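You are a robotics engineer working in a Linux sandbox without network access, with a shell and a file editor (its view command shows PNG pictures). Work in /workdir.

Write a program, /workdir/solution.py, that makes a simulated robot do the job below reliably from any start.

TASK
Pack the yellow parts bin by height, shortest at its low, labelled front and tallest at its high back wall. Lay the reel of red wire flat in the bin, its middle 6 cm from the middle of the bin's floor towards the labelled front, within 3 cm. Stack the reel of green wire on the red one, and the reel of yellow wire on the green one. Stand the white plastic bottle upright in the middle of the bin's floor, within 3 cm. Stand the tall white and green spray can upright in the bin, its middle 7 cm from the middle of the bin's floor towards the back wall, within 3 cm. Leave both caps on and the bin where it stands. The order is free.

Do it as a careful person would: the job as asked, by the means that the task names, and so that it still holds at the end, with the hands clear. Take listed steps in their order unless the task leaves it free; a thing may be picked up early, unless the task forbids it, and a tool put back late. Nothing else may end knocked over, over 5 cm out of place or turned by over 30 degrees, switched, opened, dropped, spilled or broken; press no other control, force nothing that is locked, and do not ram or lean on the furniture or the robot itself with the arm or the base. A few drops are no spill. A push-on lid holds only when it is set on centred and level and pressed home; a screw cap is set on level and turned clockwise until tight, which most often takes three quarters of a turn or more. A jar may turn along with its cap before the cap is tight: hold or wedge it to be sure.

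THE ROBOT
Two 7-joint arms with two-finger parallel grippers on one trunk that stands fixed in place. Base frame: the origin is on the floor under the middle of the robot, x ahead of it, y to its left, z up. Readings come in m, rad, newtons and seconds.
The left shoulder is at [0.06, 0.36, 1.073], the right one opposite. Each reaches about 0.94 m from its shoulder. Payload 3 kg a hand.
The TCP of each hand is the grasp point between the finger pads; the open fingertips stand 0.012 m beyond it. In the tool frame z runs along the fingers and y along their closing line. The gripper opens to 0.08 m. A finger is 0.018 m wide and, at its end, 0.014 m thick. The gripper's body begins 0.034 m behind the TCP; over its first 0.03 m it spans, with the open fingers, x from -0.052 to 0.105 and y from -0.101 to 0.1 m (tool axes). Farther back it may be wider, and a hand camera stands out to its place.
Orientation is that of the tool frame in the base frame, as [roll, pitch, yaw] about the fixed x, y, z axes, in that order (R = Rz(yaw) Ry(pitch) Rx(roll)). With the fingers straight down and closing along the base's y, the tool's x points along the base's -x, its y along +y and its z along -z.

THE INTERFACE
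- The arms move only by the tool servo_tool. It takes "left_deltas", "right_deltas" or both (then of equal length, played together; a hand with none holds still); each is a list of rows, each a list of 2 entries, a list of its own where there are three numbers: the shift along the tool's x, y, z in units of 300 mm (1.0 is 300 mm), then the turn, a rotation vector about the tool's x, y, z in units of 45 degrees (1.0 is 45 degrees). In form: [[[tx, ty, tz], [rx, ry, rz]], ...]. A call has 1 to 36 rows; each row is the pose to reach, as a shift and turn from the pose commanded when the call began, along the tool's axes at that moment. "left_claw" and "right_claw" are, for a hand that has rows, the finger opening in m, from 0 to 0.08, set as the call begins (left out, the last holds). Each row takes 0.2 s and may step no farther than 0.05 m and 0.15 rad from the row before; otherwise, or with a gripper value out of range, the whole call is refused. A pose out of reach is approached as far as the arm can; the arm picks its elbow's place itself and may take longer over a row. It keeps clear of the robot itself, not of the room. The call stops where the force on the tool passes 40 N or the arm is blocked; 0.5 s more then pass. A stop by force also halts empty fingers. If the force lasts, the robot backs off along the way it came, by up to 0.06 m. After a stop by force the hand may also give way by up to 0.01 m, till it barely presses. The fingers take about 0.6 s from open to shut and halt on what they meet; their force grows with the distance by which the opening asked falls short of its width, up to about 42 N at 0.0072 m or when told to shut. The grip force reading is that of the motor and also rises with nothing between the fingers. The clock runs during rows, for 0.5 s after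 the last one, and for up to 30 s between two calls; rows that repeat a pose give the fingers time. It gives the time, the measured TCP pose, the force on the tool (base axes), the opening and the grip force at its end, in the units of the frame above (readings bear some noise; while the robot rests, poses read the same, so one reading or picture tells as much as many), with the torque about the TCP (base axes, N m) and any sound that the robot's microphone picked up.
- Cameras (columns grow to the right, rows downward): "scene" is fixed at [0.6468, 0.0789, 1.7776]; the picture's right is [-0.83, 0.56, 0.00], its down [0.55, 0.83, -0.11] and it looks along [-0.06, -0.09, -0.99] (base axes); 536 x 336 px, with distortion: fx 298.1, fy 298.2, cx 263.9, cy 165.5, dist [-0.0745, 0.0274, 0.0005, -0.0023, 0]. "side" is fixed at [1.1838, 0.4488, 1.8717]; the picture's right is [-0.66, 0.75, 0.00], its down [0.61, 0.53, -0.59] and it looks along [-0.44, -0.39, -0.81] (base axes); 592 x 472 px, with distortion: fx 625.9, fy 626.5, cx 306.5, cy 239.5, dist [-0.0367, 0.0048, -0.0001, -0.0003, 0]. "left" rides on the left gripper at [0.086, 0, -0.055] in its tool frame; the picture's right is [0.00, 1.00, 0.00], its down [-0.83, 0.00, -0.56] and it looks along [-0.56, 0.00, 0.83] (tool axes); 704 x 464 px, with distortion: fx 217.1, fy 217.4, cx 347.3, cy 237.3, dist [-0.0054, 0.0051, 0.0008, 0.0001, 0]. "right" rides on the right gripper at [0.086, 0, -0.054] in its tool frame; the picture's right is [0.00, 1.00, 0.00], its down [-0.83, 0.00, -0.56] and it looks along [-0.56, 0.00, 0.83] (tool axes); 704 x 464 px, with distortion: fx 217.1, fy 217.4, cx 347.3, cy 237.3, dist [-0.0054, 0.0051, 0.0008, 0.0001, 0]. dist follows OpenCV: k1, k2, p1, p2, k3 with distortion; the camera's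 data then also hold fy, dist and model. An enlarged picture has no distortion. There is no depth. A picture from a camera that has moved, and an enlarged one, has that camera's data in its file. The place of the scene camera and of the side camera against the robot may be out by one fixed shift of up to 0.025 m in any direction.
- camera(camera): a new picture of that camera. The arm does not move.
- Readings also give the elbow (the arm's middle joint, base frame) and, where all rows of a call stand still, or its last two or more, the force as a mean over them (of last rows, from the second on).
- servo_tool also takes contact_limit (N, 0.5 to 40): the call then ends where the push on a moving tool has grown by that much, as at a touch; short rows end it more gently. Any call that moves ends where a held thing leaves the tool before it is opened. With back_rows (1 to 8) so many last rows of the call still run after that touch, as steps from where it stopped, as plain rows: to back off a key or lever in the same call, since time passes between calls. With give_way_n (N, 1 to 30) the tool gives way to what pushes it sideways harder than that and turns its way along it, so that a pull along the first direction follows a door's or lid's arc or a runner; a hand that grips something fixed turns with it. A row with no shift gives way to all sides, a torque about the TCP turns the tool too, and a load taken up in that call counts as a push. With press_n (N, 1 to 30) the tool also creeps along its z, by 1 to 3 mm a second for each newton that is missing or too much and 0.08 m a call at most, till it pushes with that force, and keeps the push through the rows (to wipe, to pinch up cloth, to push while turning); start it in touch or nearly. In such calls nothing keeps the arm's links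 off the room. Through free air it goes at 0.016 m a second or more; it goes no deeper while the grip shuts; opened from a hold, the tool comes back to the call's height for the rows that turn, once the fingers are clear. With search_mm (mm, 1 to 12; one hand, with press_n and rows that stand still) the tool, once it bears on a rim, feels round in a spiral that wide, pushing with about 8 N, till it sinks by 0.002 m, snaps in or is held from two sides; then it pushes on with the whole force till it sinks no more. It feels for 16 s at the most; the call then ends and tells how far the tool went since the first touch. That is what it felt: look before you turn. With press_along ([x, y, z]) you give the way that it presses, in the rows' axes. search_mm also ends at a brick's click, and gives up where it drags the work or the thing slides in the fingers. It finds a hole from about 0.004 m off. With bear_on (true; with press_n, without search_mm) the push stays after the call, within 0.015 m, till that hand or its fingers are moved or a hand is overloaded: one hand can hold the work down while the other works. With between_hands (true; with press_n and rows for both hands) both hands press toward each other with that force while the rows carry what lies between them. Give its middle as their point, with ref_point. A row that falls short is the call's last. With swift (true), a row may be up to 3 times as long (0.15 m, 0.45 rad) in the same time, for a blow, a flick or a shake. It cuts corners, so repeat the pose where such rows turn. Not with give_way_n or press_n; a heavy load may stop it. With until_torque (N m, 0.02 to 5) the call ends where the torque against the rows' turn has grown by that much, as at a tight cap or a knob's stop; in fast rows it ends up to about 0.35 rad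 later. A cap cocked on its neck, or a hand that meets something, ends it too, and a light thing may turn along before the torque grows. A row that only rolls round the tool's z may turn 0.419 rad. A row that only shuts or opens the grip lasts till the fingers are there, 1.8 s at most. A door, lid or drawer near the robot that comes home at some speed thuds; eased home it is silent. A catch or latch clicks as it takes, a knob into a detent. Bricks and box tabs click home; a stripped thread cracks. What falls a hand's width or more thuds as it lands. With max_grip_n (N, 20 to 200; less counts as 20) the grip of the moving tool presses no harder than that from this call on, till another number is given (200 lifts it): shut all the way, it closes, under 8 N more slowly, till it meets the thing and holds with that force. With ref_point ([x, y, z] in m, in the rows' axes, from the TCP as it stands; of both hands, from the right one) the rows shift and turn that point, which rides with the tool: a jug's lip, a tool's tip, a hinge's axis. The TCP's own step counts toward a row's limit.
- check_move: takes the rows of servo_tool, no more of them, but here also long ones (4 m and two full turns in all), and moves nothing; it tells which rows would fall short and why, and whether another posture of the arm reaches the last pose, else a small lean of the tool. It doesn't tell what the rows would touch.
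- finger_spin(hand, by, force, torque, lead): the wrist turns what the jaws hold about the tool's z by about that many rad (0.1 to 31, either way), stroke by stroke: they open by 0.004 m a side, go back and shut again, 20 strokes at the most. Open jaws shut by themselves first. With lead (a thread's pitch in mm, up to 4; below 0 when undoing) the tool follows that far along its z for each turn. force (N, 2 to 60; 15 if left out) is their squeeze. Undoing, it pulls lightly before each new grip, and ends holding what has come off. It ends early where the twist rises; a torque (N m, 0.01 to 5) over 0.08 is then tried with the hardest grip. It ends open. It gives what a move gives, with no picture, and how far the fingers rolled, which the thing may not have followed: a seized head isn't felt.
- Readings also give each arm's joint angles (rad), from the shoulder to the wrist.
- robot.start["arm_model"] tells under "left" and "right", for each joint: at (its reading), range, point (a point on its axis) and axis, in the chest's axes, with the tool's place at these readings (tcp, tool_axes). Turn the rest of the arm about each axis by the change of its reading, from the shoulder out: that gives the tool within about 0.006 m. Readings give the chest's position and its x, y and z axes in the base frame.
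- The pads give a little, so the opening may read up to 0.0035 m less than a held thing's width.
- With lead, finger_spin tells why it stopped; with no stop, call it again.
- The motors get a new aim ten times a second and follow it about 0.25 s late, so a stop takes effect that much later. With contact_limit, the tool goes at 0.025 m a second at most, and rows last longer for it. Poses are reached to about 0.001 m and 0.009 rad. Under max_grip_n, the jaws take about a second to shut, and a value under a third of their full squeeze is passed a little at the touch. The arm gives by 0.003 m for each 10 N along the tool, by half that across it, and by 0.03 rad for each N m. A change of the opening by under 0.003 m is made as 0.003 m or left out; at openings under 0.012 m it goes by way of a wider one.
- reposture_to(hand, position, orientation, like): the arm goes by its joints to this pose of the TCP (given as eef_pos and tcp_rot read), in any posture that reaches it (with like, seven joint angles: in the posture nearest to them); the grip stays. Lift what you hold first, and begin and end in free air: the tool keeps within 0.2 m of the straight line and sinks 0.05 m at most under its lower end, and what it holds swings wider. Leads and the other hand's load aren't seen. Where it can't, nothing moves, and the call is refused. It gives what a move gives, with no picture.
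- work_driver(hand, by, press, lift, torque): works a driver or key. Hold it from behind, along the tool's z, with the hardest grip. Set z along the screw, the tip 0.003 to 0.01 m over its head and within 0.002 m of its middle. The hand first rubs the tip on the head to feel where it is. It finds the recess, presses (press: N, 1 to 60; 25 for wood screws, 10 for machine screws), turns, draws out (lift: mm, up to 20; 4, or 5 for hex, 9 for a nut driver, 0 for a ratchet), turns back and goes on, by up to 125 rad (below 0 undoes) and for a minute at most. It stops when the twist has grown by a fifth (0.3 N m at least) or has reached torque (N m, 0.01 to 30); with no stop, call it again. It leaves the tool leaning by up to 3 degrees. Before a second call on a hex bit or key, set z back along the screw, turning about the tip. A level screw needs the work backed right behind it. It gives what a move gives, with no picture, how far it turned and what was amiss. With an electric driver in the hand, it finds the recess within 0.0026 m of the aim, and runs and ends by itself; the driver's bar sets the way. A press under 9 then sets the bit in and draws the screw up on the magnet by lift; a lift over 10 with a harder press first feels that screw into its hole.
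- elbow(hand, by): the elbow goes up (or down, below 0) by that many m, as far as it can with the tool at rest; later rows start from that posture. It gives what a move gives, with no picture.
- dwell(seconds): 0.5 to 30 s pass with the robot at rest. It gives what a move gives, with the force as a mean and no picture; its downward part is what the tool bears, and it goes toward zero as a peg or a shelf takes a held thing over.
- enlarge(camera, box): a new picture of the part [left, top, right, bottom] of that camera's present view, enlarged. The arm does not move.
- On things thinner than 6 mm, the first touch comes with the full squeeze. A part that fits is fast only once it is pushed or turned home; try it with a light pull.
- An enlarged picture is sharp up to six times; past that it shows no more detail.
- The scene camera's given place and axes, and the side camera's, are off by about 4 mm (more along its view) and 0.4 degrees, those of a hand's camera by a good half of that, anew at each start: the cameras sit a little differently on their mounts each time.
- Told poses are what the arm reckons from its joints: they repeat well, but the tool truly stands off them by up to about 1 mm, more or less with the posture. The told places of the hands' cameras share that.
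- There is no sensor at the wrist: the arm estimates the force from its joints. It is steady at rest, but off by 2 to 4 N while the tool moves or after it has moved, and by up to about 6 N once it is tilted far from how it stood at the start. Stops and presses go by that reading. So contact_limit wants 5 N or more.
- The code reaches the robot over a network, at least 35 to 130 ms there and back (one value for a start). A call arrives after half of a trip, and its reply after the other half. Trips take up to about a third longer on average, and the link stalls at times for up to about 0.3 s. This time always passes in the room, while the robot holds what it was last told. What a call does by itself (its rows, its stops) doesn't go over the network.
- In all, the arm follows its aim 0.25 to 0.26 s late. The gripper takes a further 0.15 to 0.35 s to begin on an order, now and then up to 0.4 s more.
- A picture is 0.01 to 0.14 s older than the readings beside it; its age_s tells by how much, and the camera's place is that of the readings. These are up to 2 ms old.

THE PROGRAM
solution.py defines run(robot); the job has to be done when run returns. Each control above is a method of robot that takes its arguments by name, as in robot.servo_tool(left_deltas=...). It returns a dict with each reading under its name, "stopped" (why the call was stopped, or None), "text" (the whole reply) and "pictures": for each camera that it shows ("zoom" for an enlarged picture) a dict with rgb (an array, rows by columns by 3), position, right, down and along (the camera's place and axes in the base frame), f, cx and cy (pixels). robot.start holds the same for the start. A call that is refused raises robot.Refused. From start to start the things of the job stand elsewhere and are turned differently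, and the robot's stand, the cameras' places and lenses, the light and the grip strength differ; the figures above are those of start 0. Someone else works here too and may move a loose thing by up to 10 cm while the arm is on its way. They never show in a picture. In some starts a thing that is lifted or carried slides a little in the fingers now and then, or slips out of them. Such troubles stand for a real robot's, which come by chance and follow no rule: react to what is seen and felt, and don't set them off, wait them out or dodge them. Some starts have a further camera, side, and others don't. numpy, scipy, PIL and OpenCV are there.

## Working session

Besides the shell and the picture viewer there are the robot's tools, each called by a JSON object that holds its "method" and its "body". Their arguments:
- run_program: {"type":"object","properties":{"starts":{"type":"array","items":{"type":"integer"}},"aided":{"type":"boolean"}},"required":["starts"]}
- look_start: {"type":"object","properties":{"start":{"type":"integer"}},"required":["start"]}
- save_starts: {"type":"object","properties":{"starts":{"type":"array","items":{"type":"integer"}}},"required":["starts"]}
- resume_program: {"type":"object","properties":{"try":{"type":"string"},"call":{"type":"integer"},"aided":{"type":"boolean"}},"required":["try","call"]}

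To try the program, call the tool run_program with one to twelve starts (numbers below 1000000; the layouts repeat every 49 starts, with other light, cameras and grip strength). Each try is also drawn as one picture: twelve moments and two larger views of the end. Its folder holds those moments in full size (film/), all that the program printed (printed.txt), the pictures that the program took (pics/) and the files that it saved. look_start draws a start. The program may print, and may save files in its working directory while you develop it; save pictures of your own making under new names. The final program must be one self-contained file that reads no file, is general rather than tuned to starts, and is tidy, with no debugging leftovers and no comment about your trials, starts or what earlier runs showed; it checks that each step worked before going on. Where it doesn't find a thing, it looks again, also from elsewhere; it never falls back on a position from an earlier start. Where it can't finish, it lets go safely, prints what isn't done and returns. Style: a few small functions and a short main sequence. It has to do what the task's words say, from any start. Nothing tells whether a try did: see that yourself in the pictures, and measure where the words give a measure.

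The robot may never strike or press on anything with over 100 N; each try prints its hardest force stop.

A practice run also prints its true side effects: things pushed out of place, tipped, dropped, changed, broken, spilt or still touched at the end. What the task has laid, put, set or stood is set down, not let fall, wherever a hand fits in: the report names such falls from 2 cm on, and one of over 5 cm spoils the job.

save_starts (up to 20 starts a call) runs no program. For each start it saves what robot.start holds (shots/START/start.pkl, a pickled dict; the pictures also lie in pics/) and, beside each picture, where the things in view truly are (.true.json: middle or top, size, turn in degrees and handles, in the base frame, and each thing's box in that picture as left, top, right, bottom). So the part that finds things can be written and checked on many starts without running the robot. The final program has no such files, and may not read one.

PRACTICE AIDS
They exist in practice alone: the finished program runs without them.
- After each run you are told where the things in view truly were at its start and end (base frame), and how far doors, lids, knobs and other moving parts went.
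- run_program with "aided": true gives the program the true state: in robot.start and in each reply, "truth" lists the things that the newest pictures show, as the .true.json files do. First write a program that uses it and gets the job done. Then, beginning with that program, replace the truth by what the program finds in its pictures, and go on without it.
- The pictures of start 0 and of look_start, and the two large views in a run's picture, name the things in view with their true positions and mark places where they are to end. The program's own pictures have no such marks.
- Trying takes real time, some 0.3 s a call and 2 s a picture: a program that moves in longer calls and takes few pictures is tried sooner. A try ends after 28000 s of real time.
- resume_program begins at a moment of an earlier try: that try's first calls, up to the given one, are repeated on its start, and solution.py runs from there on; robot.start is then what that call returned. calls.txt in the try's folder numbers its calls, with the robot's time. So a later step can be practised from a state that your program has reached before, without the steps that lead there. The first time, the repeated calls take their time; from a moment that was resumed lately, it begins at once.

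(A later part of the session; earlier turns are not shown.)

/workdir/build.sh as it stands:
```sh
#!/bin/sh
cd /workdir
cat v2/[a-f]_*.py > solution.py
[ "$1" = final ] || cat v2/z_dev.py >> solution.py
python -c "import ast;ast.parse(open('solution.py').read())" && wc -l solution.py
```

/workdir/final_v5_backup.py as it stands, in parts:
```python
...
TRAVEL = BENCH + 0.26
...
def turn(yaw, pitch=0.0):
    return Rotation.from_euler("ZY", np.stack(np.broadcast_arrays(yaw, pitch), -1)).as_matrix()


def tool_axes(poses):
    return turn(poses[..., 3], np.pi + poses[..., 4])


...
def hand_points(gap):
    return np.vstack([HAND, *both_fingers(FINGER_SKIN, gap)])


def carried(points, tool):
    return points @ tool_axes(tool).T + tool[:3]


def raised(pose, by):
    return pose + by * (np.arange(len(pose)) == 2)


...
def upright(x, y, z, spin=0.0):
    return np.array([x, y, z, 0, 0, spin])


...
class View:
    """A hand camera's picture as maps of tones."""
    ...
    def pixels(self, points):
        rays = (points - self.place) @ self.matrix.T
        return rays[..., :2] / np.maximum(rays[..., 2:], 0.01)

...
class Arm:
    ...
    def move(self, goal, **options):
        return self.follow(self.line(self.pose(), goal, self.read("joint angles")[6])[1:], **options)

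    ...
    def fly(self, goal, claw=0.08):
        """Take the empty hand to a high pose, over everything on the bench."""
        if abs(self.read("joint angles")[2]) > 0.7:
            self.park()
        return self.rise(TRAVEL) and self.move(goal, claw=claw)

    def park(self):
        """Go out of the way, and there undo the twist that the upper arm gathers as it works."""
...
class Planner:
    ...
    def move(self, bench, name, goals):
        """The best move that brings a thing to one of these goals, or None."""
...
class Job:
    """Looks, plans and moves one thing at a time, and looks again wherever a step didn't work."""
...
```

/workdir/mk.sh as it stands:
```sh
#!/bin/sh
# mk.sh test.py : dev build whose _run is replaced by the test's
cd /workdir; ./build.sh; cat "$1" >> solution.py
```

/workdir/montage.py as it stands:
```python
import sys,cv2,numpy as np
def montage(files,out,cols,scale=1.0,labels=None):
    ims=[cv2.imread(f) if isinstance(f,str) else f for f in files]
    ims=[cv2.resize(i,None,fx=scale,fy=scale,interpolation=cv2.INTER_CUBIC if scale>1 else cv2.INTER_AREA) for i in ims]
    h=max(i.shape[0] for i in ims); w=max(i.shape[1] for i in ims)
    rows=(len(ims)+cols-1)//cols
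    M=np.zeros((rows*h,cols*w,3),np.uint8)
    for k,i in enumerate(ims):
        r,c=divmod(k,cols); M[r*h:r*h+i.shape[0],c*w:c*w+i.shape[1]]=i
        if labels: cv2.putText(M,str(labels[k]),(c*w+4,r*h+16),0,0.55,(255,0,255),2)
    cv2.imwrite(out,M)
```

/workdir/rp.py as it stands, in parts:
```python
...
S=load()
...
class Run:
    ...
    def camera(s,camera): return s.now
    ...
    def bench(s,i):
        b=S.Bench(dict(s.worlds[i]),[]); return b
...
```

{"method": "run_program", "body": {"starts": [400,401,402,403,404,405,406,407,408,409,410,411]}}

```text
start 400: the program ran to its end; ended at 803 s after 308 calls; force stops 0; side effects: wire reel red tipped; picture: runs/043_start400/film.png
truly, at the start (base frame, m): red wire reel middle [0.685, -0.241, 0.772], turned -133.0 degrees; parts bin top [0.76, 0.1, 0.764], turned -90.0 degrees; green wire reel middle [0.681, -0.098, 0.772], turned 111.0 degrees; yellow wire reel middle [0.721, 0.276, 0.772], turned 169.0 degrees; alcohol bottle middle [0.84, -0.145, 0.818], turned -164.0 degrees; activator can middle [0.838, -0.367, 0.837], turned -80.0 degrees; can cap middle [0.838, -0.367, 0.92], turned -80.0 degrees; parts bin middle [0.76, 0.1, 0.822], turned -90.0 degrees; lid middle [0.84, -0.145, 0.87], turned -164.0 degrees; radio aerial middle [0.923, 0.223, 0.859], turned to 0.6 degrees (shut -45.0, open 3.0); motor lead middle [0.947, 0.285, 0.863], turned to -0.0 degrees (shut 0.0, open 60.0); battery socket middle [0.971, 0.257, 0.869], turned to 0.0 degrees (shut -25.0, open 0.0); fresh paper towel middle [0.95, -0.27, 0.76], its own corners [[0.902, -0.205, 0.76], [0.889, -0.324, 0.76], [0.998, -0.336, 0.76], [1.011, -0.216, 0.76]], 100% lying open; rear wheel middle [0.932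, 0.268, 0.796], turned to 0.0 degrees (shut 0.0, open 360.0); video loom middle [0.987, 0.299, 0.898], turned to -0.0 degrees (shut -25.0, open 25.0); video lead middle [0.999, 0.311, 0.935], turned to 0.0 degrees (shut -50.0, open 50.0)
truly, at the end (base frame, m): red wire reel middle [0.712, 0.122, 0.776], turned 97.0 degrees; parts bin top [0.76, 0.1, 0.764], turned -90.0 degrees; green wire reel middle [0.713, 0.122, 0.8], turned -8.0 degrees; yellow wire reel middle [0.713, 0.123, 0.824], turned 159.0 degrees; alcohol bottle middle [0.771, 0.098, 0.822], turned -91.0 degrees; activator can middle [0.835, 0.097, 0.841], turned 1.0 degrees
truly, parts that move: radio aerial turns from -45 (shut) to 3 (open) degrees: 0.6 at the start, 0.6 to 0.6 on the way, 0.6 at the end; motor lead turns from 0 (shut) to 60 (open) degrees: -0 at the start, -0 to -0 on the way, -0 at the end; battery socket turns from -25 (shut) to 0 (open) degrees: 0 at the start, 0 to 0 on the way, 0 at the end; rear wheel turns from 0 (shut) to 360 (open) degrees: 0 at the start, 0 to 0 on the way, 0 at the end; video loom turns from -25 (shut) to 25 (open) degrees: -0 at the start, -0 to -0 on the way, -0 at the end; video lead turns from -50 (shut) to 50 (open) degrees: 0 at the start, 0 to 0 on the way, 0 at the end; cab door turns from 0 (shut) to 65 (open) degrees: 0 at the start, 0 to 0 on the way, 0 at the end; cooling fan turns from 0 (shut) to 360 (open) degrees: 0 at the start, 0 to 0 on the way, 0 at the end
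The bin is packed.

start 401: the program ran to its end; ended at 225 s after 83 calls; force stops 0; side effects: none; picture: runs/043_start401/film.png
truly, at the start (base frame, m): red wire reel middle [0.59, -0.25, 0.772], turned -90.0 degrees; parts bin top [0.661, 0.064, 0.764], turned -171.0 degrees; green wire reel middle [0.59, -0.13, 0.772], turned -90.0 degrees; yellow wire reel middle [0.639, 0.353, 0.772], turned 2.0 degrees; alcohol bottle middle [0.708, -0.182, 0.818], turned -72.0 degrees; activator can middle [0.566, -0.329, 0.837], turned -10.0 degrees; can cap middle [0.566, -0.329, 0.92], turned -10.0 degrees; parts bin middle [0.661, 0.064, 0.822], turned -171.0 degrees; lid middle [0.708, -0.182, 0.87], turned -72.0 degrees; radio aerial middle [0.823, 0.173, 0.859], turned to 0.6 degrees (shut -45.0, open 3.0); motor lead middle [0.847, 0.235, 0.863], turned to -0.0 degrees (shut 0.0, open 60.0); rear wheel middle [0.832, 0.218, 0.796], turned to 0.0 degrees (shut 0.0, open 360.0); battery socket middle [0.871, 0.207, 0.869], turned to 0.0 degrees (shut -25.0, open 0.0); cab door middle [0.841, 0.342, 0.862], turned to 0.0 degrees (shut 0.0, open 65.0); video loom middle [0.887, 0.249, 0.898], turned to -0.0 degrees (shut -25.0, open 25.0); video lead middle [0.899, 0.261, 0.935], turned to 0.0 degrees (shut -50.0, open 50.0)
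truly, at the end (base frame, m): red wire reel middle [0.665, 0.115, 0.776], turned -21.0 degrees; parts bin top [0.661, 0.064, 0.764], turned -171.0 degrees; green wire reel middle [0.666, 0.116, 0.8], turned -82.0 degrees; yellow wire reel middle [0.67, 0.116, 0.824], turned -30.0 degrees; alcohol bottle middle [0.659, 0.053, 0.822], turned 7.0 degrees; activator can middle [0.669, -0.009, 0.841], turned 19.0 degrees
truly, parts that move: radio aerial turns from -45 (shut) to 3 (open) degrees: 0.6 at the start, 0.6 to 0.6 on the way, 0.6 at the end; motor lead turns from 0 (shut) to 60 (open) degrees: -0 at the start, -0 to -0 on the way, -0 at the end; rear wheel turns from 0 (shut) to 360 (open) degrees: 0 at the start, 0 to 0 on the way, 0 at the end; battery socket turns from -25 (shut) to 0 (open) degrees: 0 at the start, 0 to 0 on the way, 0 at the end; cab door turns from 0 (shut) to 65 (open) degrees: 0 at the start, 0 to 0 on the way, 0 at the end; video loom turns from -25 (shut) to 25 (open) degrees: -0 at the start, -0 to -0 on the way, -0 at the end; video lead turns from -50 (shut) to 50 (open) degrees: 0 at the start, 0 to 0 on the way, 0 at the end; truck camera turns from 0 (shut) to 48 (open) degrees: -0 at the start, -0 to -0 on the way, -0 at the end
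The bin is packed.

start 402: the program ran to its end; ended at 233 s after 86 calls; force stops 0; side effects: none; picture: runs/043_start402/film.png
truly, at the start (base frame, m): red wire reel middle [0.687, -0.327, 0.772], turned 95.0 degrees; parts bin top [0.742, 0.039, 0.764], turned -55.0 degrees; green wire reel middle [0.697, -0.188, 0.772], turned 16.0 degrees; yellow wire reel middle [0.705, 0.282, 0.772], turned 11.0 degrees; alcohol bottle middle [0.83, -0.15, 0.818], turned -90.0 degrees; activator can middle [0.77, -0.316, 0.837], turned -152.0 degrees; parts bin middle [0.742, 0.039, 0.822], turned -55.0 degrees; can cap middle [0.77, -0.316, 0.92], turned -152.0 degrees; radio aerial middle [0.923, 0.173, 0.859], turned to 0.6 degrees (shut -45.0, open 3.0); motor lead middle [0.947, 0.235, 0.863], turned to -0.0 degrees (shut 0.0, open 60.0); battery socket middle [0.971, 0.207, 0.869], turned to 0.0 degrees (shut -25.0, open 0.0); rear wheel middle [0.932, 0.218, 0.796], turned to 0.0 degrees (shut 0.0, open 360.0); cab door middle [0.941, 0.342, 0.862], turned to 0.0 degrees (shut 0.0, open 65.0); video loom middle [0.987, 0.249, 0.898], turned to -0.0 degrees (shut -25.0, open 25.0); video lead middle [0.999, 0.261, 0.935], turned to 0.0 degrees (shut -50.0, open 50.0); cooling fan middle [1.0, 0.297, 0.946], turned to 0.0 degrees (shut 0.0, open 360.0)
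truly, at the end (base frame, m): red wire reel middle [0.693, 0.02, 0.776], turned 170.0 degrees; parts bin top [0.742, 0.039, 0.764], turned -55.0 degrees; green wire reel middle [0.694, 0.027, 0.8], turned 0.0 degrees; yellow wire reel middle [0.694, 0.025, 0.824], turned -25.0 degrees; alcohol bottle middle [0.751, 0.041, 0.822], turned -56.0 degrees; activator can middle [0.803, 0.076, 0.841], turned -128.0 degrees
truly, parts that move: radio aerial turns from -45 (shut) to 3 (open) degrees: 0.6 at the start, 0.6 to 0.6 on the way, 0.6 at the end; motor lead turns from 0 (shut) to 60 (open) degrees: -0 at the start, -0 to -0 on the way, -0 at the end; battery socket turns from -25 (shut) to 0 (open) degrees: 0 at the start, 0 to 0 on the way, 0 at the end; rear wheel turns from 0 (shut) to 360 (open) degrees: 0 at the start, 0 to 0 on the way, 0 at the end; cab door turns from 0 (shut) to 65 (open) degrees: 0 at the start, 0 to 0 on the way, 0 at the end; video loom turns from -25 (shut) to 25 (open) degrees: -0 at the start, -0 to -0 on the way, -0 at the end; video lead turns from -50 (shut) to 50 (open) degrees: 0 at the start, 0 to 0 on the way, 0 at the end; cooling fan turns from 0 (shut) to 360 (open) degrees: 0 at the start, 0 to 0 on the way, 0 at the end
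The bin is packed.

start 403: the program ran to its end; ended at 279 s after 107 calls; force stops 0; side effects: none; picture: runs/043_start403/film.png
truly, at the start (base frame, m): red wire reel middle [0.622, -0.198, 0.772], turned 167.0 degrees; parts bin top [0.71, 0.1, 0.764], turned -90.0 degrees; green wire reel middle [0.64, -0.08, 0.772], turned -90.0 degrees; yellow wire reel middle [0.664, 0.267, 0.772], turned 119.0 degrees; alcohol bottle middle [0.78, -0.1, 0.818], turned -90.0 degrees; activator can middle [0.791, -0.327, 0.837], turned -150.0 degrees; can cap middle [0.791, -0.327, 0.92], turned -150.0 degrees; parts bin middle [0.71, 0.1, 0.822], turned -90.0 degrees; radio aerial middle [0.873, 0.223, 0.859], turned to 0.6 degrees (shut -45.0, open 3.0); motor lead middle [0.897, 0.285, 0.863], turned to -0.0 degrees (shut 0.0, open 60.0); battery socket middle [0.921, 0.257, 0.869], turned to 0.0 degrees (shut -25.0, open 0.0); video lead middle [0.949, 0.311, 0.935], turned to 0.0 degrees (shut -50.0, open 50.0); video loom middle [0.937, 0.299, 0.898], turned to -0.0 degrees (shut -25.0, open 25.0); lid middle [0.78, -0.1, 0.87], turned -90.0 degrees; cooling fan middle [0.95, 0.347, 0.946], turned to 0.0 degrees (shut 0.0, open 360.0); rear wheel middle [0.882, 0.268, 0.796], turned to 0.0 degrees (shut 0.0, open 360.0)
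truly, at the end (base frame, m): red wire reel middle [0.66, 0.086, 0.776], turned 117.0 degrees; parts bin top [0.71, 0.1, 0.764], turned -90.0 degrees; green wire reel middle [0.666, 0.084, 0.8], turned -120.0 degrees; yellow wire reel middle [0.665, 0.084, 0.824], turned -70.0 degrees; alcohol bottle middle [0.718, 0.099, 0.822], turned -90.0 degrees; activator can middle [0.784, 0.1, 0.841], turned -120.0 degrees
truly, parts that move: radio aerial turns from -45 (shut) to 3 (open) degrees: 0.6 at the start, 0.6 to 0.6 on the way, 0.6 at the end; motor lead turns from 0 (shut) to 60 (open) degrees: -0 at the start, -0 to -0 on the way, -0 at the end; battery socket turns from -25 (shut) to 0 (open) degrees: 0 at the start, 0 to 0 on the way, 0 at the end; video lead turns from -50 (shut) to 50 (open) degrees: 0 at the start, 0 to 0 on the way, 0 at the end; video loom turns from -25 (shut) to 25 (open) degrees: -0 at the start, -0 to -0 on the way, -0 at the end; cooling fan turns from 0 (shut) to 360 (open) degrees: 0 at the start, 0 to 0 on the way, 0 at the end; rear wheel turns from 0 (shut) to 360 (open) degrees: 0 at the start, 0 to 0 on the way, 0 at the end; cab door turns from 0 (shut) to 65 (open) degrees: 0 at the start, 0 to 0 on the way, 0 at the end
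The bin is packed.

start 404: the program ran to its end; ended at 264 s after 100 calls; force stops 0; side effects: none; picture: runs/043_start404/film.png
truly, at the start (base frame, m): red wire reel middle [0.677, -0.239, 0.772], turned -141.0 degrees; parts bin top [0.71, 0.05, 0.764], turned -90.0 degrees; green wire reel middle [0.663, -0.114, 0.772], turned 4.0 degrees; yellow wire reel middle [0.676, 0.366, 0.772], turned 86.0 degrees; alcohol bottle middle [0.741, -0.107, 0.818], turned 180.0 degrees; activator can middle [0.608, -0.392, 0.837], turned -153.0 degrees; can cap middle [0.608, -0.392, 0.92], turned -153.0 degrees; lid middle [0.741, -0.107, 0.87], turned 180.0 degrees; radio aerial middle [0.873, 0.173, 0.859], turned to 0.6 degrees (shut -45.0, open 3.0); motor lead middle [0.897, 0.235, 0.863], turned to -0.0 degrees (shut 0.0, open 60.0); parts bin middle [0.71, 0.05, 0.822], turned -90.0 degrees; cab door middle [0.891, 0.342, 0.862], turned to 0.0 degrees (shut 0.0, open 65.0); video lead middle [0.949, 0.261, 0.935], turned to 0.0 degrees (shut -50.0, open 50.0); cooling fan middle [0.95, 0.297, 0.946], turned to 0.0 degrees (shut 0.0, open 360.0); video loom middle [0.937, 0.249, 0.898], turned to -0.0 degrees (shut -25.0, open 25.0); battery socket middle [0.921, 0.207, 0.869], turned to 0.0 degrees (shut -25.0, open 0.0)
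truly, at the end (base frame, m): red wire reel middle [0.66, 0.063, 0.776], turned -156.0 degrees; parts bin top [0.71, 0.05, 0.764], turned -90.0 degrees; green wire reel middle [0.664, 0.063, 0.8], turned 63.0 degrees; yellow wire reel middle [0.664, 0.065, 0.824], turned 21.0 degrees; alcohol bottle middle [0.722, 0.049, 0.822], turned -90.0 degrees; activator can middle [0.78, 0.048, 0.841], turned -123.0 degrees
truly, parts that move: radio aerial turns from -45 (shut) to 3 (open) degrees: 0.6 at the start, 0.6 to 0.6 on the way, 0.6 at the end; motor lead turns from 0 (shut) to 60 (open) degrees: -0 at the start, -0 to -0 on the way, -0 at the end; cab door turns from 0 (shut) to 65 (open) degrees: 0 at the start, 0 to 0 on the way, 0 at the end; video lead turns from -50 (shut) to 50 (open) degrees: 0 at the start, 0 to 0 on the way, 0 at the end; cooling fan turns from 0 (shut) to 360 (open) degrees: 0 at the start, 0 to 0 on the way, 0 at the end; video loom turns from -25 (shut) to 25 (open) degrees: -0 at the start, -0 to -0 on the way, -0 at the end; battery socket turns from -25 (shut) to 0 (open) degrees: 0 at the start, 0 to 0 on the way, 0 at the end; video aerial turns from -50 (shut) to 50 (open) degrees: 0 at the start, 0 to 0 on the way, 0 at the end
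The bin is packed.

start 405: the program ran to its end; ended at 275 s after 108 calls; force stops 0; side effects: none; picture: runs/043_start405/film.png
truly, at the start (base frame, m): red wire reel middle [0.645, -0.313, 0.772], turned 121.0 degrees; parts bin top [0.716, 0.024, 0.764], turned 174.0 degrees; green wire reel middle [0.641, -0.216, 0.772], turned -135.0 degrees; yellow wire reel middle [0.675, 0.27, 0.772], turned -25.0 degrees; alcohol bottle middle [0.794, -0.234, 0.818], turned -7.0 degrees; activator can middle [0.799, -0.338, 0.837], turned 95.0 degrees; parts bin middle [0.716, 0.024, 0.822], turned 174.0 degrees; radio aerial middle [0.873, 0.123, 0.859], turned to 0.6 degrees (shut -45.0, open 3.0); motor lead middle [0.897, 0.185, 0.863], turned to -0.0 degrees (shut 0.0, open 60.0); can cap middle [0.799, -0.338, 0.92], turned 95.0 degrees; battery socket middle [0.921, 0.157, 0.869], turned to 0.0 degrees (shut -25.0, open 0.0); lid middle [0.794, -0.234, 0.87], turned -7.0 degrees; rear wheel middle [0.882, 0.168, 0.796], turned to 0.0 degrees (shut 0.0, open 360.0); cab door middle [0.891, 0.292, 0.862], turned to 0.0 degrees (shut 0.0, open 65.0); video loom middle [0.937, 0.199, 0.898], turned to -0.0 degrees (shut -25.0, open 25.0); video lead middle [0.949, 0.211, 0.935], turned to 0.0 degrees (shut -50.0, open 50.0)
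truly, at the end (base frame, m): red wire reel middle [0.734, 0.074, 0.776], turned 158.0 degrees; parts bin top [0.716, 0.024, 0.764], turned 174.0 degrees; green wire reel middle [0.734, 0.068, 0.8], turned -57.0 degrees; yellow wire reel middle [0.736, 0.069, 0.824], turned -31.0 degrees; alcohol bottle middle [0.714, 0.015, 0.822], turned -2.0 degrees; activator can middle [0.709, -0.049, 0.841], turned 119.0 degrees
truly, parts that move: radio aerial turns from -45 (shut) to 3 (open) degrees: 0.6 at the start, 0.6 to 0.6 on the way, 0.6 at the end; motor lead turns from 0 (shut) to 60 (open) degrees: -0 at the start, -0 to -0 on the way, -0 at the end; battery socket turns from -25 (shut) to 0 (open) degrees: 0 at the start, 0 to 0 on the way, 0 at the end; rear wheel turns from 0 (shut) to 360 (open) degrees: 0 at the start, 0 to 0 on the way, 0 at the end; cab door turns from 0 (shut) to 65 (open) degrees: 0 at the start, 0 to 0 on the way, 0 at the end; video loom turns from -25 (shut) to 25 (open) degrees: -0 at the start, -0 to -0 on the way, -0 at the end; video lead turns from -50 (shut) to 50 (open) degrees: 0 at the start, 0 to 0 on the way, 0 at the end; truck camera turns from 0 (shut) to 48 (open) degrees: -0 at the start, -0 to -0 on the way, -0 at the end
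The bin is packed.

start 406: the program ran to its end; ended at 234 s after 85 calls; force stops 0; side effects: none; picture: runs/043_start406/film.png
truly, at the start (base frame, m): red wire reel middle [0.652, -0.239, 0.772], turned -154.0 degrees; parts bin top [0.71, 0.05, 0.764], turned -90.0 degrees; green wire reel middle [0.657, -0.111, 0.772], turned -25.0 degrees; yellow wire reel middle [0.683, 0.366, 0.772], turned -82.0 degrees; alcohol bottle middle [0.754, -0.162, 0.818], turned -25.0 degrees; activator can middle [0.766, -0.237, 0.837], turned 173.0 degrees; can cap middle [0.766, -0.237, 0.92], turned 173.0 degrees; lid middle [0.754, -0.162, 0.87], turned -25.0 degrees; parts bin middle [0.71, 0.05, 0.822], turned -90.0 degrees; radio aerial middle [0.873, 0.173, 0.859], turned to 0.6 degrees (shut -45.0, open 3.0); motor lead middle [0.897, 0.235, 0.863], turned to -0.0 degrees (shut 0.0, open 60.0); battery socket middle [0.921, 0.207, 0.869], turned to 0.0 degrees (shut -25.0, open 0.0); video lead middle [0.949, 0.261, 0.935], turned to 0.0 degrees (shut -50.0, open 50.0); video loom middle [0.937, 0.249, 0.898], turned to -0.0 degrees (shut -25.0, open 25.0); cab door middle [0.891, 0.342, 0.862], turned to 0.0 degrees (shut 0.0, open 65.0); cooling fan middle [0.95, 0.297, 0.946], turned to 0.0 degrees (shut 0.0, open 360.0)
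truly, at the end (base frame, m): red wire reel middle [0.66, 0.064, 0.776], turned -34.0 degrees; parts bin top [0.709, 0.049, 0.764], turned -90.0 degrees; green wire reel middle [0.666, 0.066, 0.8], turned 26.0 degrees; yellow wire reel middle [0.664, 0.066, 0.824], turned -152.0 degrees; alcohol bottle middle [0.72, 0.048, 0.822], turned 86.0 degrees; activator can middle [0.78, 0.048, 0.841], turned -166.0 degrees
truly, parts that move: radio aerial turns from -45 (shut) to 3 (open) degrees: 0.6 at the start, 0.6 to 0.6 on the way, 0.6 at the end; motor lead turns from 0 (shut) to 60 (open) degrees: -0 at the start, -0 to -0 on the way, -0 at the end; battery socket turns from -25 (shut) to 0 (open) degrees: 0 at the start, 0 to 0 on the way, 0 at the end; video lead turns from -50 (shut) to 50 (open) degrees: 0 at the start, 0 to 0 on the way, 0 at the end; video loom turns from -25 (shut) to 25 (open) degrees: -0 at the start, -0 to -0 on the way, -0 at the end; cab door turns from 0 (shut) to 65 (open) degrees: 0 at the start, 0 to 0 on the way, 0 at the end; cooling fan turns from 0 (shut) to 360 (open) degrees: 0 at the start, 0 to 0 on the way, 0 at the end; truck camera turns from 0 (shut) to 48 (open) degrees: -0 at the start, -0 to -0 on the way, -0 at the end
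The bin is packed.

start 407: the program ran to its end; ended at 217 s after 83 calls; force stops 0; side effects: none; picture: runs/043_start407/film.png
truly, at the start (base frame, m): red wire reel middle [0.635, -0.273, 0.772], turned -74.0 degrees; parts bin top [0.71, 0.05, 0.764], turned -90.0 degrees; green wire reel middle [0.635, -0.154, 0.772], turned 57.0 degrees; yellow wire reel middle [0.675, 0.291, 0.772], turned -176.0 degrees; alcohol bottle middle [0.806, -0.372, 0.818], turned 113.0 degrees; activator can middle [0.793, -0.167, 0.837], turned 100.0 degrees; lid middle [0.806, -0.372, 0.87], turned 113.0 degrees; can cap middle [0.793, -0.167, 0.92], turned 100.0 degrees; radio aerial middle [0.873, 0.173, 0.859], turned to 0.6 degrees (shut -45.0, open 3.0); parts bin middle [0.71, 0.05, 0.822], turned -90.0 degrees; motor lead middle [0.897, 0.235, 0.863], turned to -0.0 degrees (shut 0.0, open 60.0); video lead middle [0.949, 0.261, 0.935], turned to 0.0 degrees (shut -50.0, open 50.0); cooling fan middle [0.95, 0.297, 0.946], turned to 0.0 degrees (shut 0.0, open 360.0); video loom middle [0.937, 0.249, 0.898], turned to -0.0 degrees (shut -25.0, open 25.0); battery socket middle [0.921, 0.207, 0.869], turned to 0.0 degrees (shut -25.0, open 0.0); cab door middle [0.891, 0.342, 0.862], turned to 0.0 degrees (shut 0.0, open 65.0)
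truly, at the end (base frame, m): red wire reel middle [0.659, 0.037, 0.776], turned -134.0 degrees; green wire reel middle [0.663, 0.036, 0.8], turned 7.0 degrees; yellow wire reel middle [0.662, 0.034, 0.824], turned 164.0 degrees; alcohol bottle middle [0.717, 0.05, 0.822], turned 82.0 degrees; activator can middle [0.776, 0.05, 0.841], turned 110.0 degrees
truly, parts that move: radio aerial turns from -45 (shut) to 3 (open) degrees: 0.6 at the start, 0.6 to 0.6 on the way, 0.6 at the end; motor lead turns from 0 (shut) to 60 (open) degrees: -0 at the start, -0 to -0 on the way, -0 at the end; video lead turns from -50 (shut) to 50 (open) degrees: 0 at the start, 0 to 0 on the way, 0 at the end; cooling fan turns from 0 (shut) to 360 (open) degrees: 0 at the start, 0 to 0 on the way, 0 at the end; video loom turns from -25 (shut) to 25 (open) degrees: -0 at the start, -0 to -0 on the way, -0 at the end; battery socket turns from -25 (shut) to 0 (open) degrees: 0 at the start, 0 to 0 on the way, 0 at the end; cab door turns from 0 (shut) to 65 (open) degrees: 0 at the start, 0 to 0 on the way, 0 at the end; video aerial turns from -50 (shut) to 50 (open) degrees: 0 at the start, 0 to 0 on the way, 0 at the end
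The bin is packed.

start 408: the program ran to its end; ended at 273 s after 103 calls; force stops 0; side effects: none; picture: runs/043_start408/film.png
truly, at the start (base frame, m): red wire reel middle [0.626, -0.214, 0.772], turned 147.0 degrees; parts bin top [0.71, 0.1, 0.764], turned -90.0 degrees; green wire reel middle [0.626, -0.123, 0.772], turned 112.0 degrees; yellow wire reel middle [0.67, 0.272, 0.772], turned 168.0 degrees; alcohol bottle middle [0.749, -0.061, 0.818], turned -30.0 degrees; activator can middle [0.807, -0.417, 0.837], turned -85.0 degrees; can cap middle [0.807, -0.417, 0.92], turned -85.0 degrees; lid middle [0.749, -0.061, 0.87], turned -30.0 degrees; parts bin middle [0.71, 0.1, 0.822], turned -90.0 degrees; radio aerial middle [0.873, 0.223, 0.859], turned to 0.6 degrees (shut -45.0, open 3.0); motor lead middle [0.897, 0.286, 0.863], turned to -0.0 degrees (shut 0.0, open 60.0); fresh paper towel middle [0.9, -0.27, 0.76], its own corners [[0.852, -0.205, 0.76], [0.839, -0.324, 0.76], [0.948, -0.335, 0.76], [0.961, -0.216, 0.76]], 100% lying open; battery socket middle [0.921, 0.257, 0.869], turned to 0.0 degrees (shut -25.0, open 0.0); video lead middle [0.949, 0.311, 0.935], turned to 0.0 degrees (shut -50.0, open 50.0); video loom middle [0.937, 0.299, 0.898], turned to -0.0 degrees (shut -25.0, open 25.0); cooling fan middle [0.95, 0.347, 0.946], turned to 0.0 degrees (shut 0.0, open 360.0)
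truly, at the end (base frame, m): red wire reel middle [0.661, 0.085, 0.776], turned 147.0 degrees; green wire reel middle [0.665, 0.086, 0.8], turned 130.0 degrees; yellow wire reel middle [0.664, 0.086, 0.824], turned 148.0 degrees; alcohol bottle middle [0.716, 0.102, 0.822], turned -90.0 degrees; activator can middle [0.785, 0.102, 0.841], turned -55.0 degrees
truly, parts that move: radio aerial turns from -45 (shut) to 3 (open) degrees: 0.6 at the start, 0.6 to 0.6 on the way, 0.6 at the end; motor lead turns from 0 (shut) to 60 (open) degrees: -0 at the start, -0 to -0 on the way, -0 at the end; battery socket turns from -25 (shut) to 0 (open) degrees: 0 at the start, 0 to 0 on the way, 0 at the end; video lead turns from -50 (shut) to 50 (open) degrees: 0 at the start, 0 to 0 on the way, 0 at the end; video loom turns from -25 (shut) to 25 (open) degrees: -0 at the start, -0 to -0 on the way, -0 at the end; cooling fan turns from 0 (shut) to 360 (open) degrees: 0 at the start, 0 to 0 on the way, 0 at the end; rear wheel turns from 0 (shut) to 360 (open) degrees: 0 at the start, 0 to 0 on the way, 0 at the end; truck camera turns from 0 (shut) to 48 (open) degrees: -0 at the start, -0 to -0 on the way, -0 at the end
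The bin is packed.

start 409: the program ran to its end; ended at 246 s after 90 calls; force stops 0; side effects: none; picture: runs/043_start409/film.png
truly, at the start (base frame, m): red wire reel middle [0.597, -0.327, 0.772], turned 116.0 degrees; parts bin top [0.643, 0.003, 0.764], turned -40.0 degrees; green wire reel middle [0.573, -0.205, 0.772], turned 137.0 degrees; yellow wire reel middle [0.603, 0.284, 0.772], turned 67.0 degrees; alcohol bottle middle [0.673, -0.235, 0.818], turned -59.0 degrees; activator can middle [0.668, -0.514, 0.837], turned 3.0 degrees; parts bin middle [0.643, 0.003, 0.822], turned -40.0 degrees; lid middle [0.673, -0.235, 0.87], turned -59.0 degrees; can cap middle [0.668, -0.514, 0.92], turned 3.0 degrees; radio aerial middle [0.823, 0.123, 0.859], turned to 0.6 degrees (shut -45.0, open 3.0); motor lead middle [0.847, 0.185, 0.863], turned to -0.0 degrees (shut 0.0, open 60.0); battery socket middle [0.871, 0.157, 0.869], turned to 0.0 degrees (shut -25.0, open 0.0); rear wheel middle [0.832, 0.168, 0.796], turned to 0.0 degrees (shut 0.0, open 360.0); video loom middle [0.887, 0.199, 0.898], turned to -0.0 degrees (shut -25.0, open 25.0); cab door middle [0.841, 0.292, 0.862], turned to 0.0 degrees (shut 0.0, open 65.0); video lead middle [0.899, 0.211, 0.935], turned to 0.0 degrees (shut -50.0, open 50.0)
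truly, at the end (base frame, m): red wire reel middle [0.62, -0.046, 0.776], turned 176.0 degrees; parts bin top [0.643, 0.003, 0.764], turned -40.0 degrees; green wire reel middle [0.623, -0.042, 0.8], turned 77.0 degrees; yellow wire reel middle [0.625, -0.044, 0.824], turned 37.0 degrees; alcohol bottle middle [0.649, 0.01, 0.822], turned -39.0 degrees; activator can middle [0.687, 0.058, 0.841], turned 53.0 degrees
truly, parts that move: radio aerial turns from -45 (shut) to 3 (open) degrees: 0.6 at the start, 0.6 to 0.6 on the way, 0.6 at the end; motor lead turns from 0 (shut) to 60 (open) degrees: -0 at the start, -0 to -0 on the way, -0 at the end; battery socket turns from -25 (shut) to 0 (open) degrees: 0 at the start, 0 to 0 on the way, 0 at the end; rear wheel turns from 0 (shut) to 360 (open) degrees: 0 at the start, 0 to 0 on the way, 0 at the end; video loom turns from -25 (shut) to 25 (open) degrees: -0 at the start, -0 to -0 on the way, -0 at the end; cab door turns from 0 (shut) to 65 (open) degrees: 0 at the start, 0 to 0 on the way, 0 at the end; video lead turns from -50 (shut) to 50 (open) degrees: 0 at the start, 0 to 0 on the way, 0 at the end; truck camera turns from 0 (shut) to 48 (open) degrees: -0 at the start, -0 to -0 on the way, -0 at the end
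The bin is packed.

start 410: the program ran to its end; ended at 228 s after 88 calls; force stops 0; side effects: none; picture: runs/043_start410/film.png
truly, at the start (base frame, m): red wire reel middle [0.718, -0.329, 0.772], turned 68.0 degrees; parts bin top [0.76, 0.0, 0.764], turned -90.0 degrees; green wire reel middle [0.695, -0.17, 0.772], turned -112.0 degrees; yellow wire reel middle [0.735, 0.147, 0.772], turned 111.0 degrees; alcohol bottle middle [0.754, -0.42, 0.818], turned -122.0 degrees; activator can middle [0.82, -0.331, 0.837], turned -176.0 degrees; lid middle [0.754, -0.42, 0.87], turned -122.0 degrees; can cap middle [0.82, -0.331, 0.92], turned -176.0 degrees; parts bin middle [0.76, 0.0, 0.822], turned -90.0 degrees; radio aerial middle [0.923, 0.123, 0.859], turned to 0.6 degrees (shut -45.0, open 3.0)
truly, at the end (base frame, m): red wire reel middle [0.707, 0.015, 0.776], turned -142.0 degrees; parts bin top [0.76, 0.0, 0.764], turned -90.0 degrees; green wire reel middle [0.71, 0.014, 0.8], turned -142.0 degrees; yellow wire reel middle [0.707, 0.016, 0.824], turned 102.0 degrees; alcohol bottle middle [0.769, -0.001, 0.822], turned -82.0 degrees; activator can middle [0.831, -0.002, 0.841], turned -157.0 degrees
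truly, parts that move: radio aerial turns from -45 (shut) to 3 (open) degrees: 0.6 at the start, 0.6 to 0.6 on the way, 0.6 at the end; cab door turns from 0 (shut) to 65 (open) degrees: 0 at the start, 0 to 0 on the way, 0 at the end; truck camera turns from 0 (shut) to 48 (open) degrees: -0 at the start, -0 to -0 on the way, -0 at the end; cooling fan turns from 0 (shut) to 360 (open) degrees: 0 at the start, 0 to 0 on the way, 0 at the end; motor lead turns from 0 (shut) to 60 (open) degrees: -0 at the start, -0 to -0 on the way, -0 at the end; video lead turns from -50 (shut) to 50 (open) degrees: 0 at the start, 0 to 0 on the way, 0 at the end; video loom turns from -25 (shut) to 25 (open) degrees: -0 at the start, -0 to -0 on the way, -0 at the end; battery socket turns from -25 (shut) to 0 (open) degrees: 0 at the start, 0 to 0 on the way, 0 at the end
The bin is packed.

start 411: the program ran to its end; ended at 439 s after 162 calls; force stops 0; side effects: wire reel red tipped; picture: runs/043_start411/film.png
truly, at the start (base frame, m): red wire reel middle [0.649, -0.24, 0.772], turned -23.0 degrees; parts bin top [0.71, 0.05, 0.764], turned -90.0 degrees; green wire reel middle [0.66, -0.138, 0.772], turned -103.0 degrees; yellow wire reel middle [0.687, 0.268, 0.772], turned -162.0 degrees; alcohol bottle middle [0.766, -0.084, 0.818], turned 28.0 degrees; activator can middle [0.791, -0.221, 0.837], turned -5.0 degrees; can cap middle [0.791, -0.221, 0.92], turned -5.0 degrees; lid middle [0.766, -0.084, 0.87], turned 28.0 degrees; parts bin middle [0.71, 0.05, 0.822], turned -90.0 degrees; radio aerial middle [0.873, 0.173, 0.859], turned to 0.6 degrees (shut -45.0, open 3.0); motor lead middle [0.897, 0.235, 0.863], turned to -0.0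 degrees (shut 0.0, open 60.0); cab door middle [0.891, 0.342, 0.862], turned to 0.0 degrees (shut 0.0, open 65.0); cooling fan middle [0.95, 0.297, 0.946], turned to 0.0 degrees (shut 0.0, open 360.0); video lead middle [0.949, 0.261, 0.935], turned to 0.0 degrees (shut -50.0, open 50.0); video loom middle [0.937, 0.249, 0.898], turned to -0.0 degrees (shut -25.0, open 25.0); battery socket middle [0.921, 0.207, 0.869], turned to 0.0 degrees (shut -25.0, open 0.0)
truly, at the end (base frame, m): red wire reel middle [0.661, 0.065, 0.776], turned 6.0 degrees; parts bin top [0.71, 0.05, 0.764], turned -90.0 degrees; green wire reel middle [0.664, 0.065, 0.8], turned -81.0 degrees; yellow wire reel middle [0.661, 0.068, 0.824], turned 55.0 degrees; alcohol bottle middle [0.719, 0.049, 0.822], turned -92.0 degrees; activator can middle [0.786, 0.052, 0.841], turned 45.0 degrees
truly, parts that move: radio aerial turns from -45 (shut) to 3 (open) degrees: 0.6 at the start, 0.6 to 0.6 on the way, 0.6 at the end; motor lead turns from 0 (shut) to 60 (open) degrees: -0 at the start, -0 to -0 on the way, -0 at the end; cab door turns from 0 (shut) to 65 (open) degrees: 0 at the start, 0 to 0 on the way, 0 at the end; cooling fan turns from 0 (shut) to 360 (open) degrees: 0 at the start, 0 to 0 on the way, 0 at the end; video lead turns from -50 (shut) to 50 (open) degrees: 0 at the start, 0 to 0 on the way, 0 at the end; video loom turns from -25 (shut) to 25 (open) degrees: -0 at the start, -0 to -0 on the way, -0 at the end; battery socket turns from -25 (shut) to 0 (open) degrees: 0 at the start, 0 to 0 on the way, 0 at the end; video aerial turns from -50 (shut) to 50 (open) degrees: 0 at the start, 0 to 0 on the way, 0 at the end
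The bin is packed.
```

View /workdir/runs/043_start400/film.png

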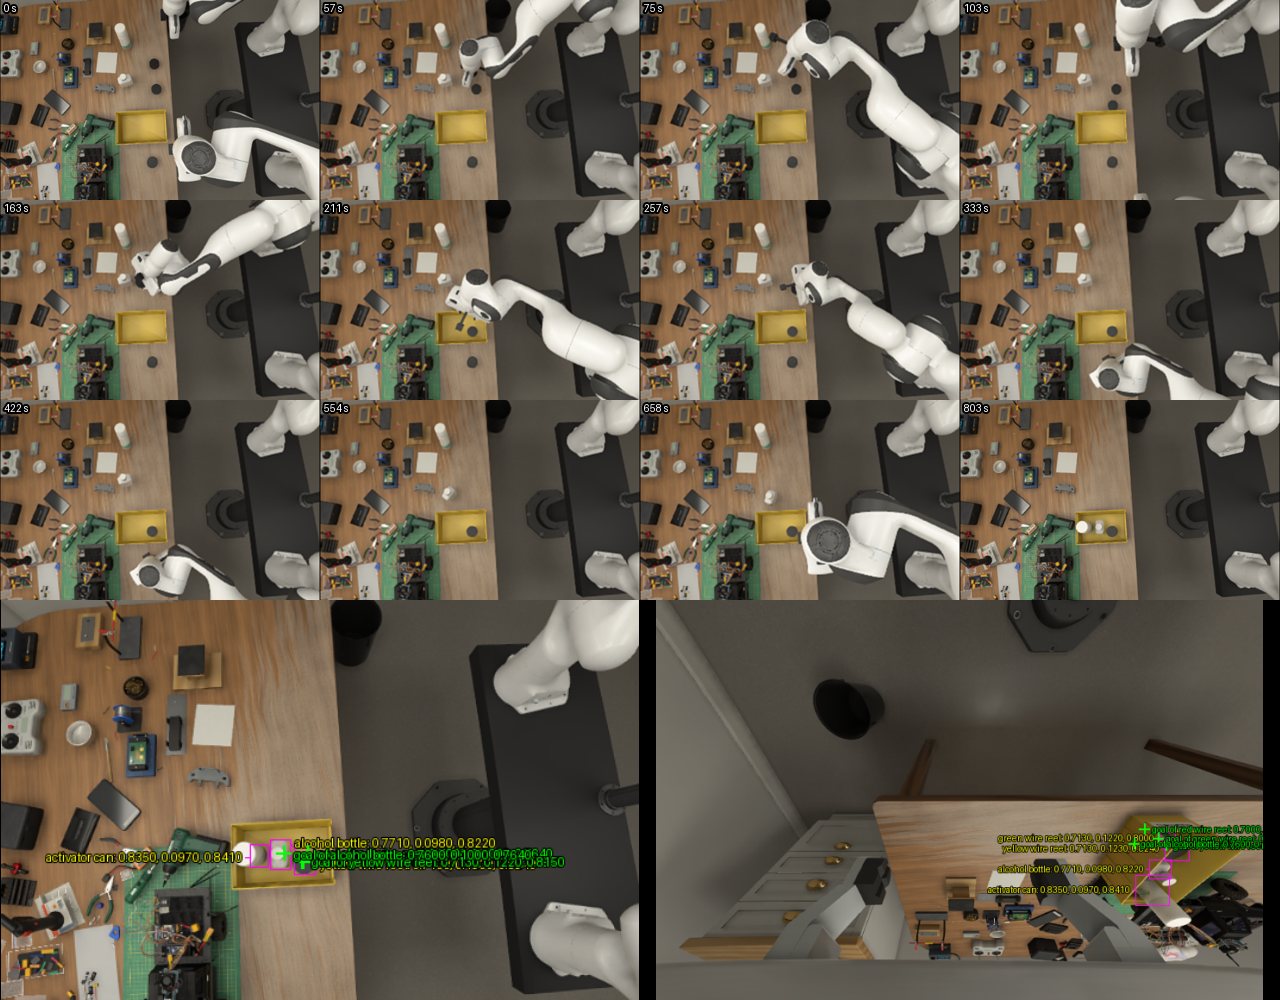

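View /workdir/runs/043_start411/film.png

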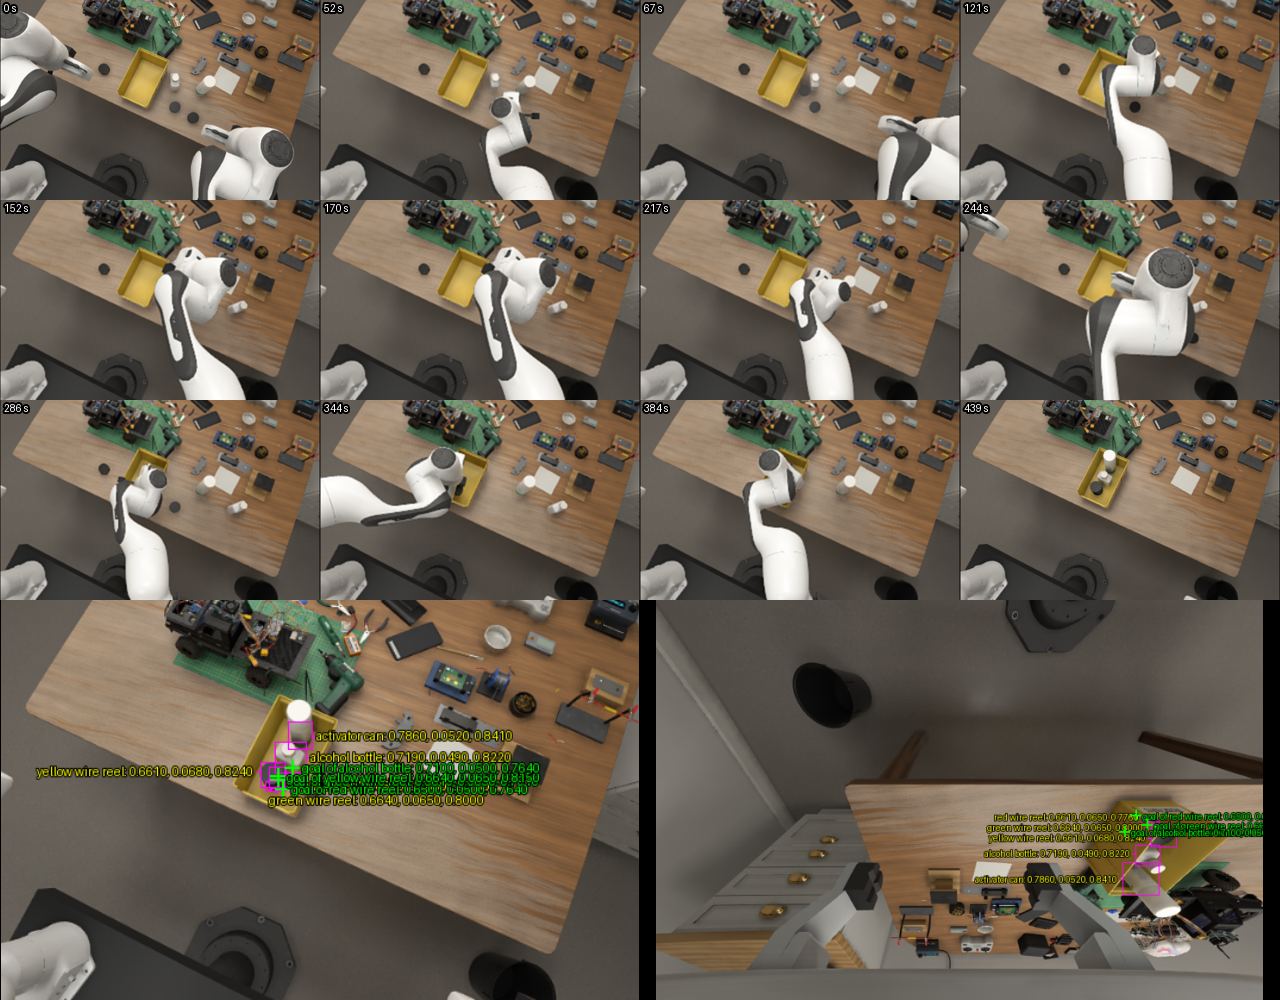

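```bash
cd /workdir; for n in 400 411; do echo "== $n"; awk '{printf "%s%s ", ($4=="camera"?"C":($4=="reposture_to"?"R":"")), int($2)} END{print ""}' runs/043_start$n/calls.txt; done
```

```text
== 400
1 2 4 C4 C4 6 8 C8 C9 41 43 C43 51 C51 54 55 57 59 61 63 C63 68 73 75 C75 83 C83 86 88 92 94 96 97 101 C101 C101 103 105 C105 C105 108 109 C109 138 R140 144 C144 153 C153 156 158 163 164 168 171 173 175 C175 180 R182 187 190 C190 199 C199 201 203 208 210 213 214 217 C217 C218 220 222 C222 C222 225 227 C227 243 244 C244 252 C252 255 257 259 261 263 265 269 C269 C269 272 273 C274 C274 277 278 C278 291 C291 299 C299 302 304 309 311 315 319 320 322 C322 324 C324 333 C333 335 337 339 341 343 344 346 C346 C347 349 352 C352 C352 355 356 C356 369 C369 377 C377 380 382 383 385 387 389 391 C391 C392 393 396 C396 C396 398 400 C400 413 C413 422 C422 424 426 428 430 432 434 436 C436 C436 438 440 C440 C440 444 445 C445 458 C458 466 C466 469 471 474 479 481 483 484 C484 488 R489 493 C493 498 C498 501 503 505 507 508 511 513 C513 C513 515 516 C517 C517 519 520 C520 554 559 560 C560 565 C565 567 569 571 573 578 579 581 C581 C581 583 585 C586 C586 589 590 C590 624 628 C628 633 C634 636 638 640 641 642 647 649 C649 C649 652 654 C654 C654 658 660 C660 693 696 C697 701 C702 705 707 711 715 718 720 721 C722 726 C726 729 C729 730 732 734 C734 C734 736 739 C739 C739 742 743 C743 748 753 C753 756 C756 758 760 765 767 772 777 779 780 C780 785 787 789 C789 C789 791 794 C794 C794 796 797 C797 802 
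== 411
1 2 C3 C3 5 7 C7 C8 40 44 C44 52 C52 55 57 60 62 64 67 69 C69 C69 71 74 C74 C74 76 78 C78 111 115 C115 121 C121 124 126 131 133 136 138 140 C140 152 C152 160 C160 163 165 166 168 170 173 175 C175 C175 177 179 C179 C179 182 183 C183 204 208 C208 217 C217 220 222 227 230 232 234 236 C236 239 241 C241 C241 244 245 C245 C246 248 249 C249 255 257 C257 266 C266 269 271 276 279 284 286 287 C287 291 C291 299 C300 302 304 309 314 315 317 C317 322 R324 326 C326 334 C334 337 339 344 348 350 352 C352 355 358 C358 363 C363 366 368 373 376 381 384 385 387 C387 392 C392 394 C395 397 399 404 409 414 415 416 C416 422 423 425 C425 C425 427 430 C430 C430 433 435 C435 439 
```

```bash
cd /workdir && cat > dev/r9.py <<'EOF'
def _run(p):
    from PIL import Image
    job = Job(p)
    job.bench.poses = {n: upright(*w[:3], np.radians(w[4])) for n, w in _W.items()}
    r, l = job.arms
    def shot(arm, point, name, half=50):
        pic = p.camera(camera=arm.hand)['pictures'][arm.hand]
        c = View(pic).pixels(np.array(point))
        box = [int(c[0] - half), int(c[1] - half * .66), int(c[0] + half), int(c[1] + half * .66)]
        z = p.enlarge(camera=arm.hand, box=box)['pictures']['zoom']
        Image.fromarray(z['rgb']).save(name); print(name, z['rgb'].shape, z['f'], _r(z['position']))
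    for arm, name in ((r, 'red reel'), (r, 'green reel'), (l, 'yellow reel')):
        c = _W[name][:3]
        for k, yaw in enumerate((0, 0.5 * arm.side * -1)):
            pitch = -0.55
            pose = np.array([0, 0, 0, yaw, pitch])
            cam = tool_axes(pose) @ (0.086, 0, -0.055)
            eye = c + turn(yaw) @ (-0.13, 0, 0.055)
            pose[:3] = eye - cam
            print(name, _r(pose))
            arm.fly(raised(pose, TRAVEL - pose[2])); arm.move(pose, step=0.02, contact_limit=9)
            shot(arm, c, f'zoom_{name[:3]}{k}.png')
        arm.park()
EOF
python - <<'EOF'
from rp import *
for pitch in (-.55,-.3,0,.3,.55,1):
    pose=np.array([0,0,0,0,pitch]); A=S.tool_axes(pose); print(pitch,'cam',(A@(0.086,0,-0.055)).round(3),'look',(A@(-.56,0,.83)).round(2),'lowest',S.carried(S.hand_points(.08),pose)[:,2].min().round(3))
EOF
```

```text
-0.55 cam [-0.102  0.     0.002] look [ 0.91  0.   -0.41] lowest -0.015
-0.3 cam [-0.098  0.     0.027] look [ 0.78  0.   -0.63] lowest -0.014
0 cam [-0.086  0.     0.055] look [ 0.56  0.   -0.83] lowest -0.012
0.3 cam [-0.066  0.     0.078] look [ 0.29  0.   -0.96] lowest -0.014
0.55 cam [-0.045  0.     0.092] look [ 0.04  0.   -1.  ] lowest -0.015
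1 cam [-0.     0.     0.102] look [-0.4   0.   -0.92] lowest -0.019
```

View /workdir/runs/033_start39/look1.png

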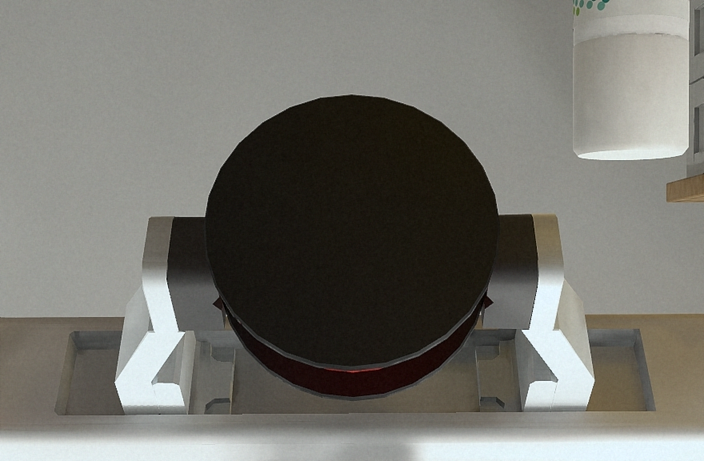

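```bash
cd /workdir && ./mk.sh dev/r9.py
```

```text
1109 solution.py
```

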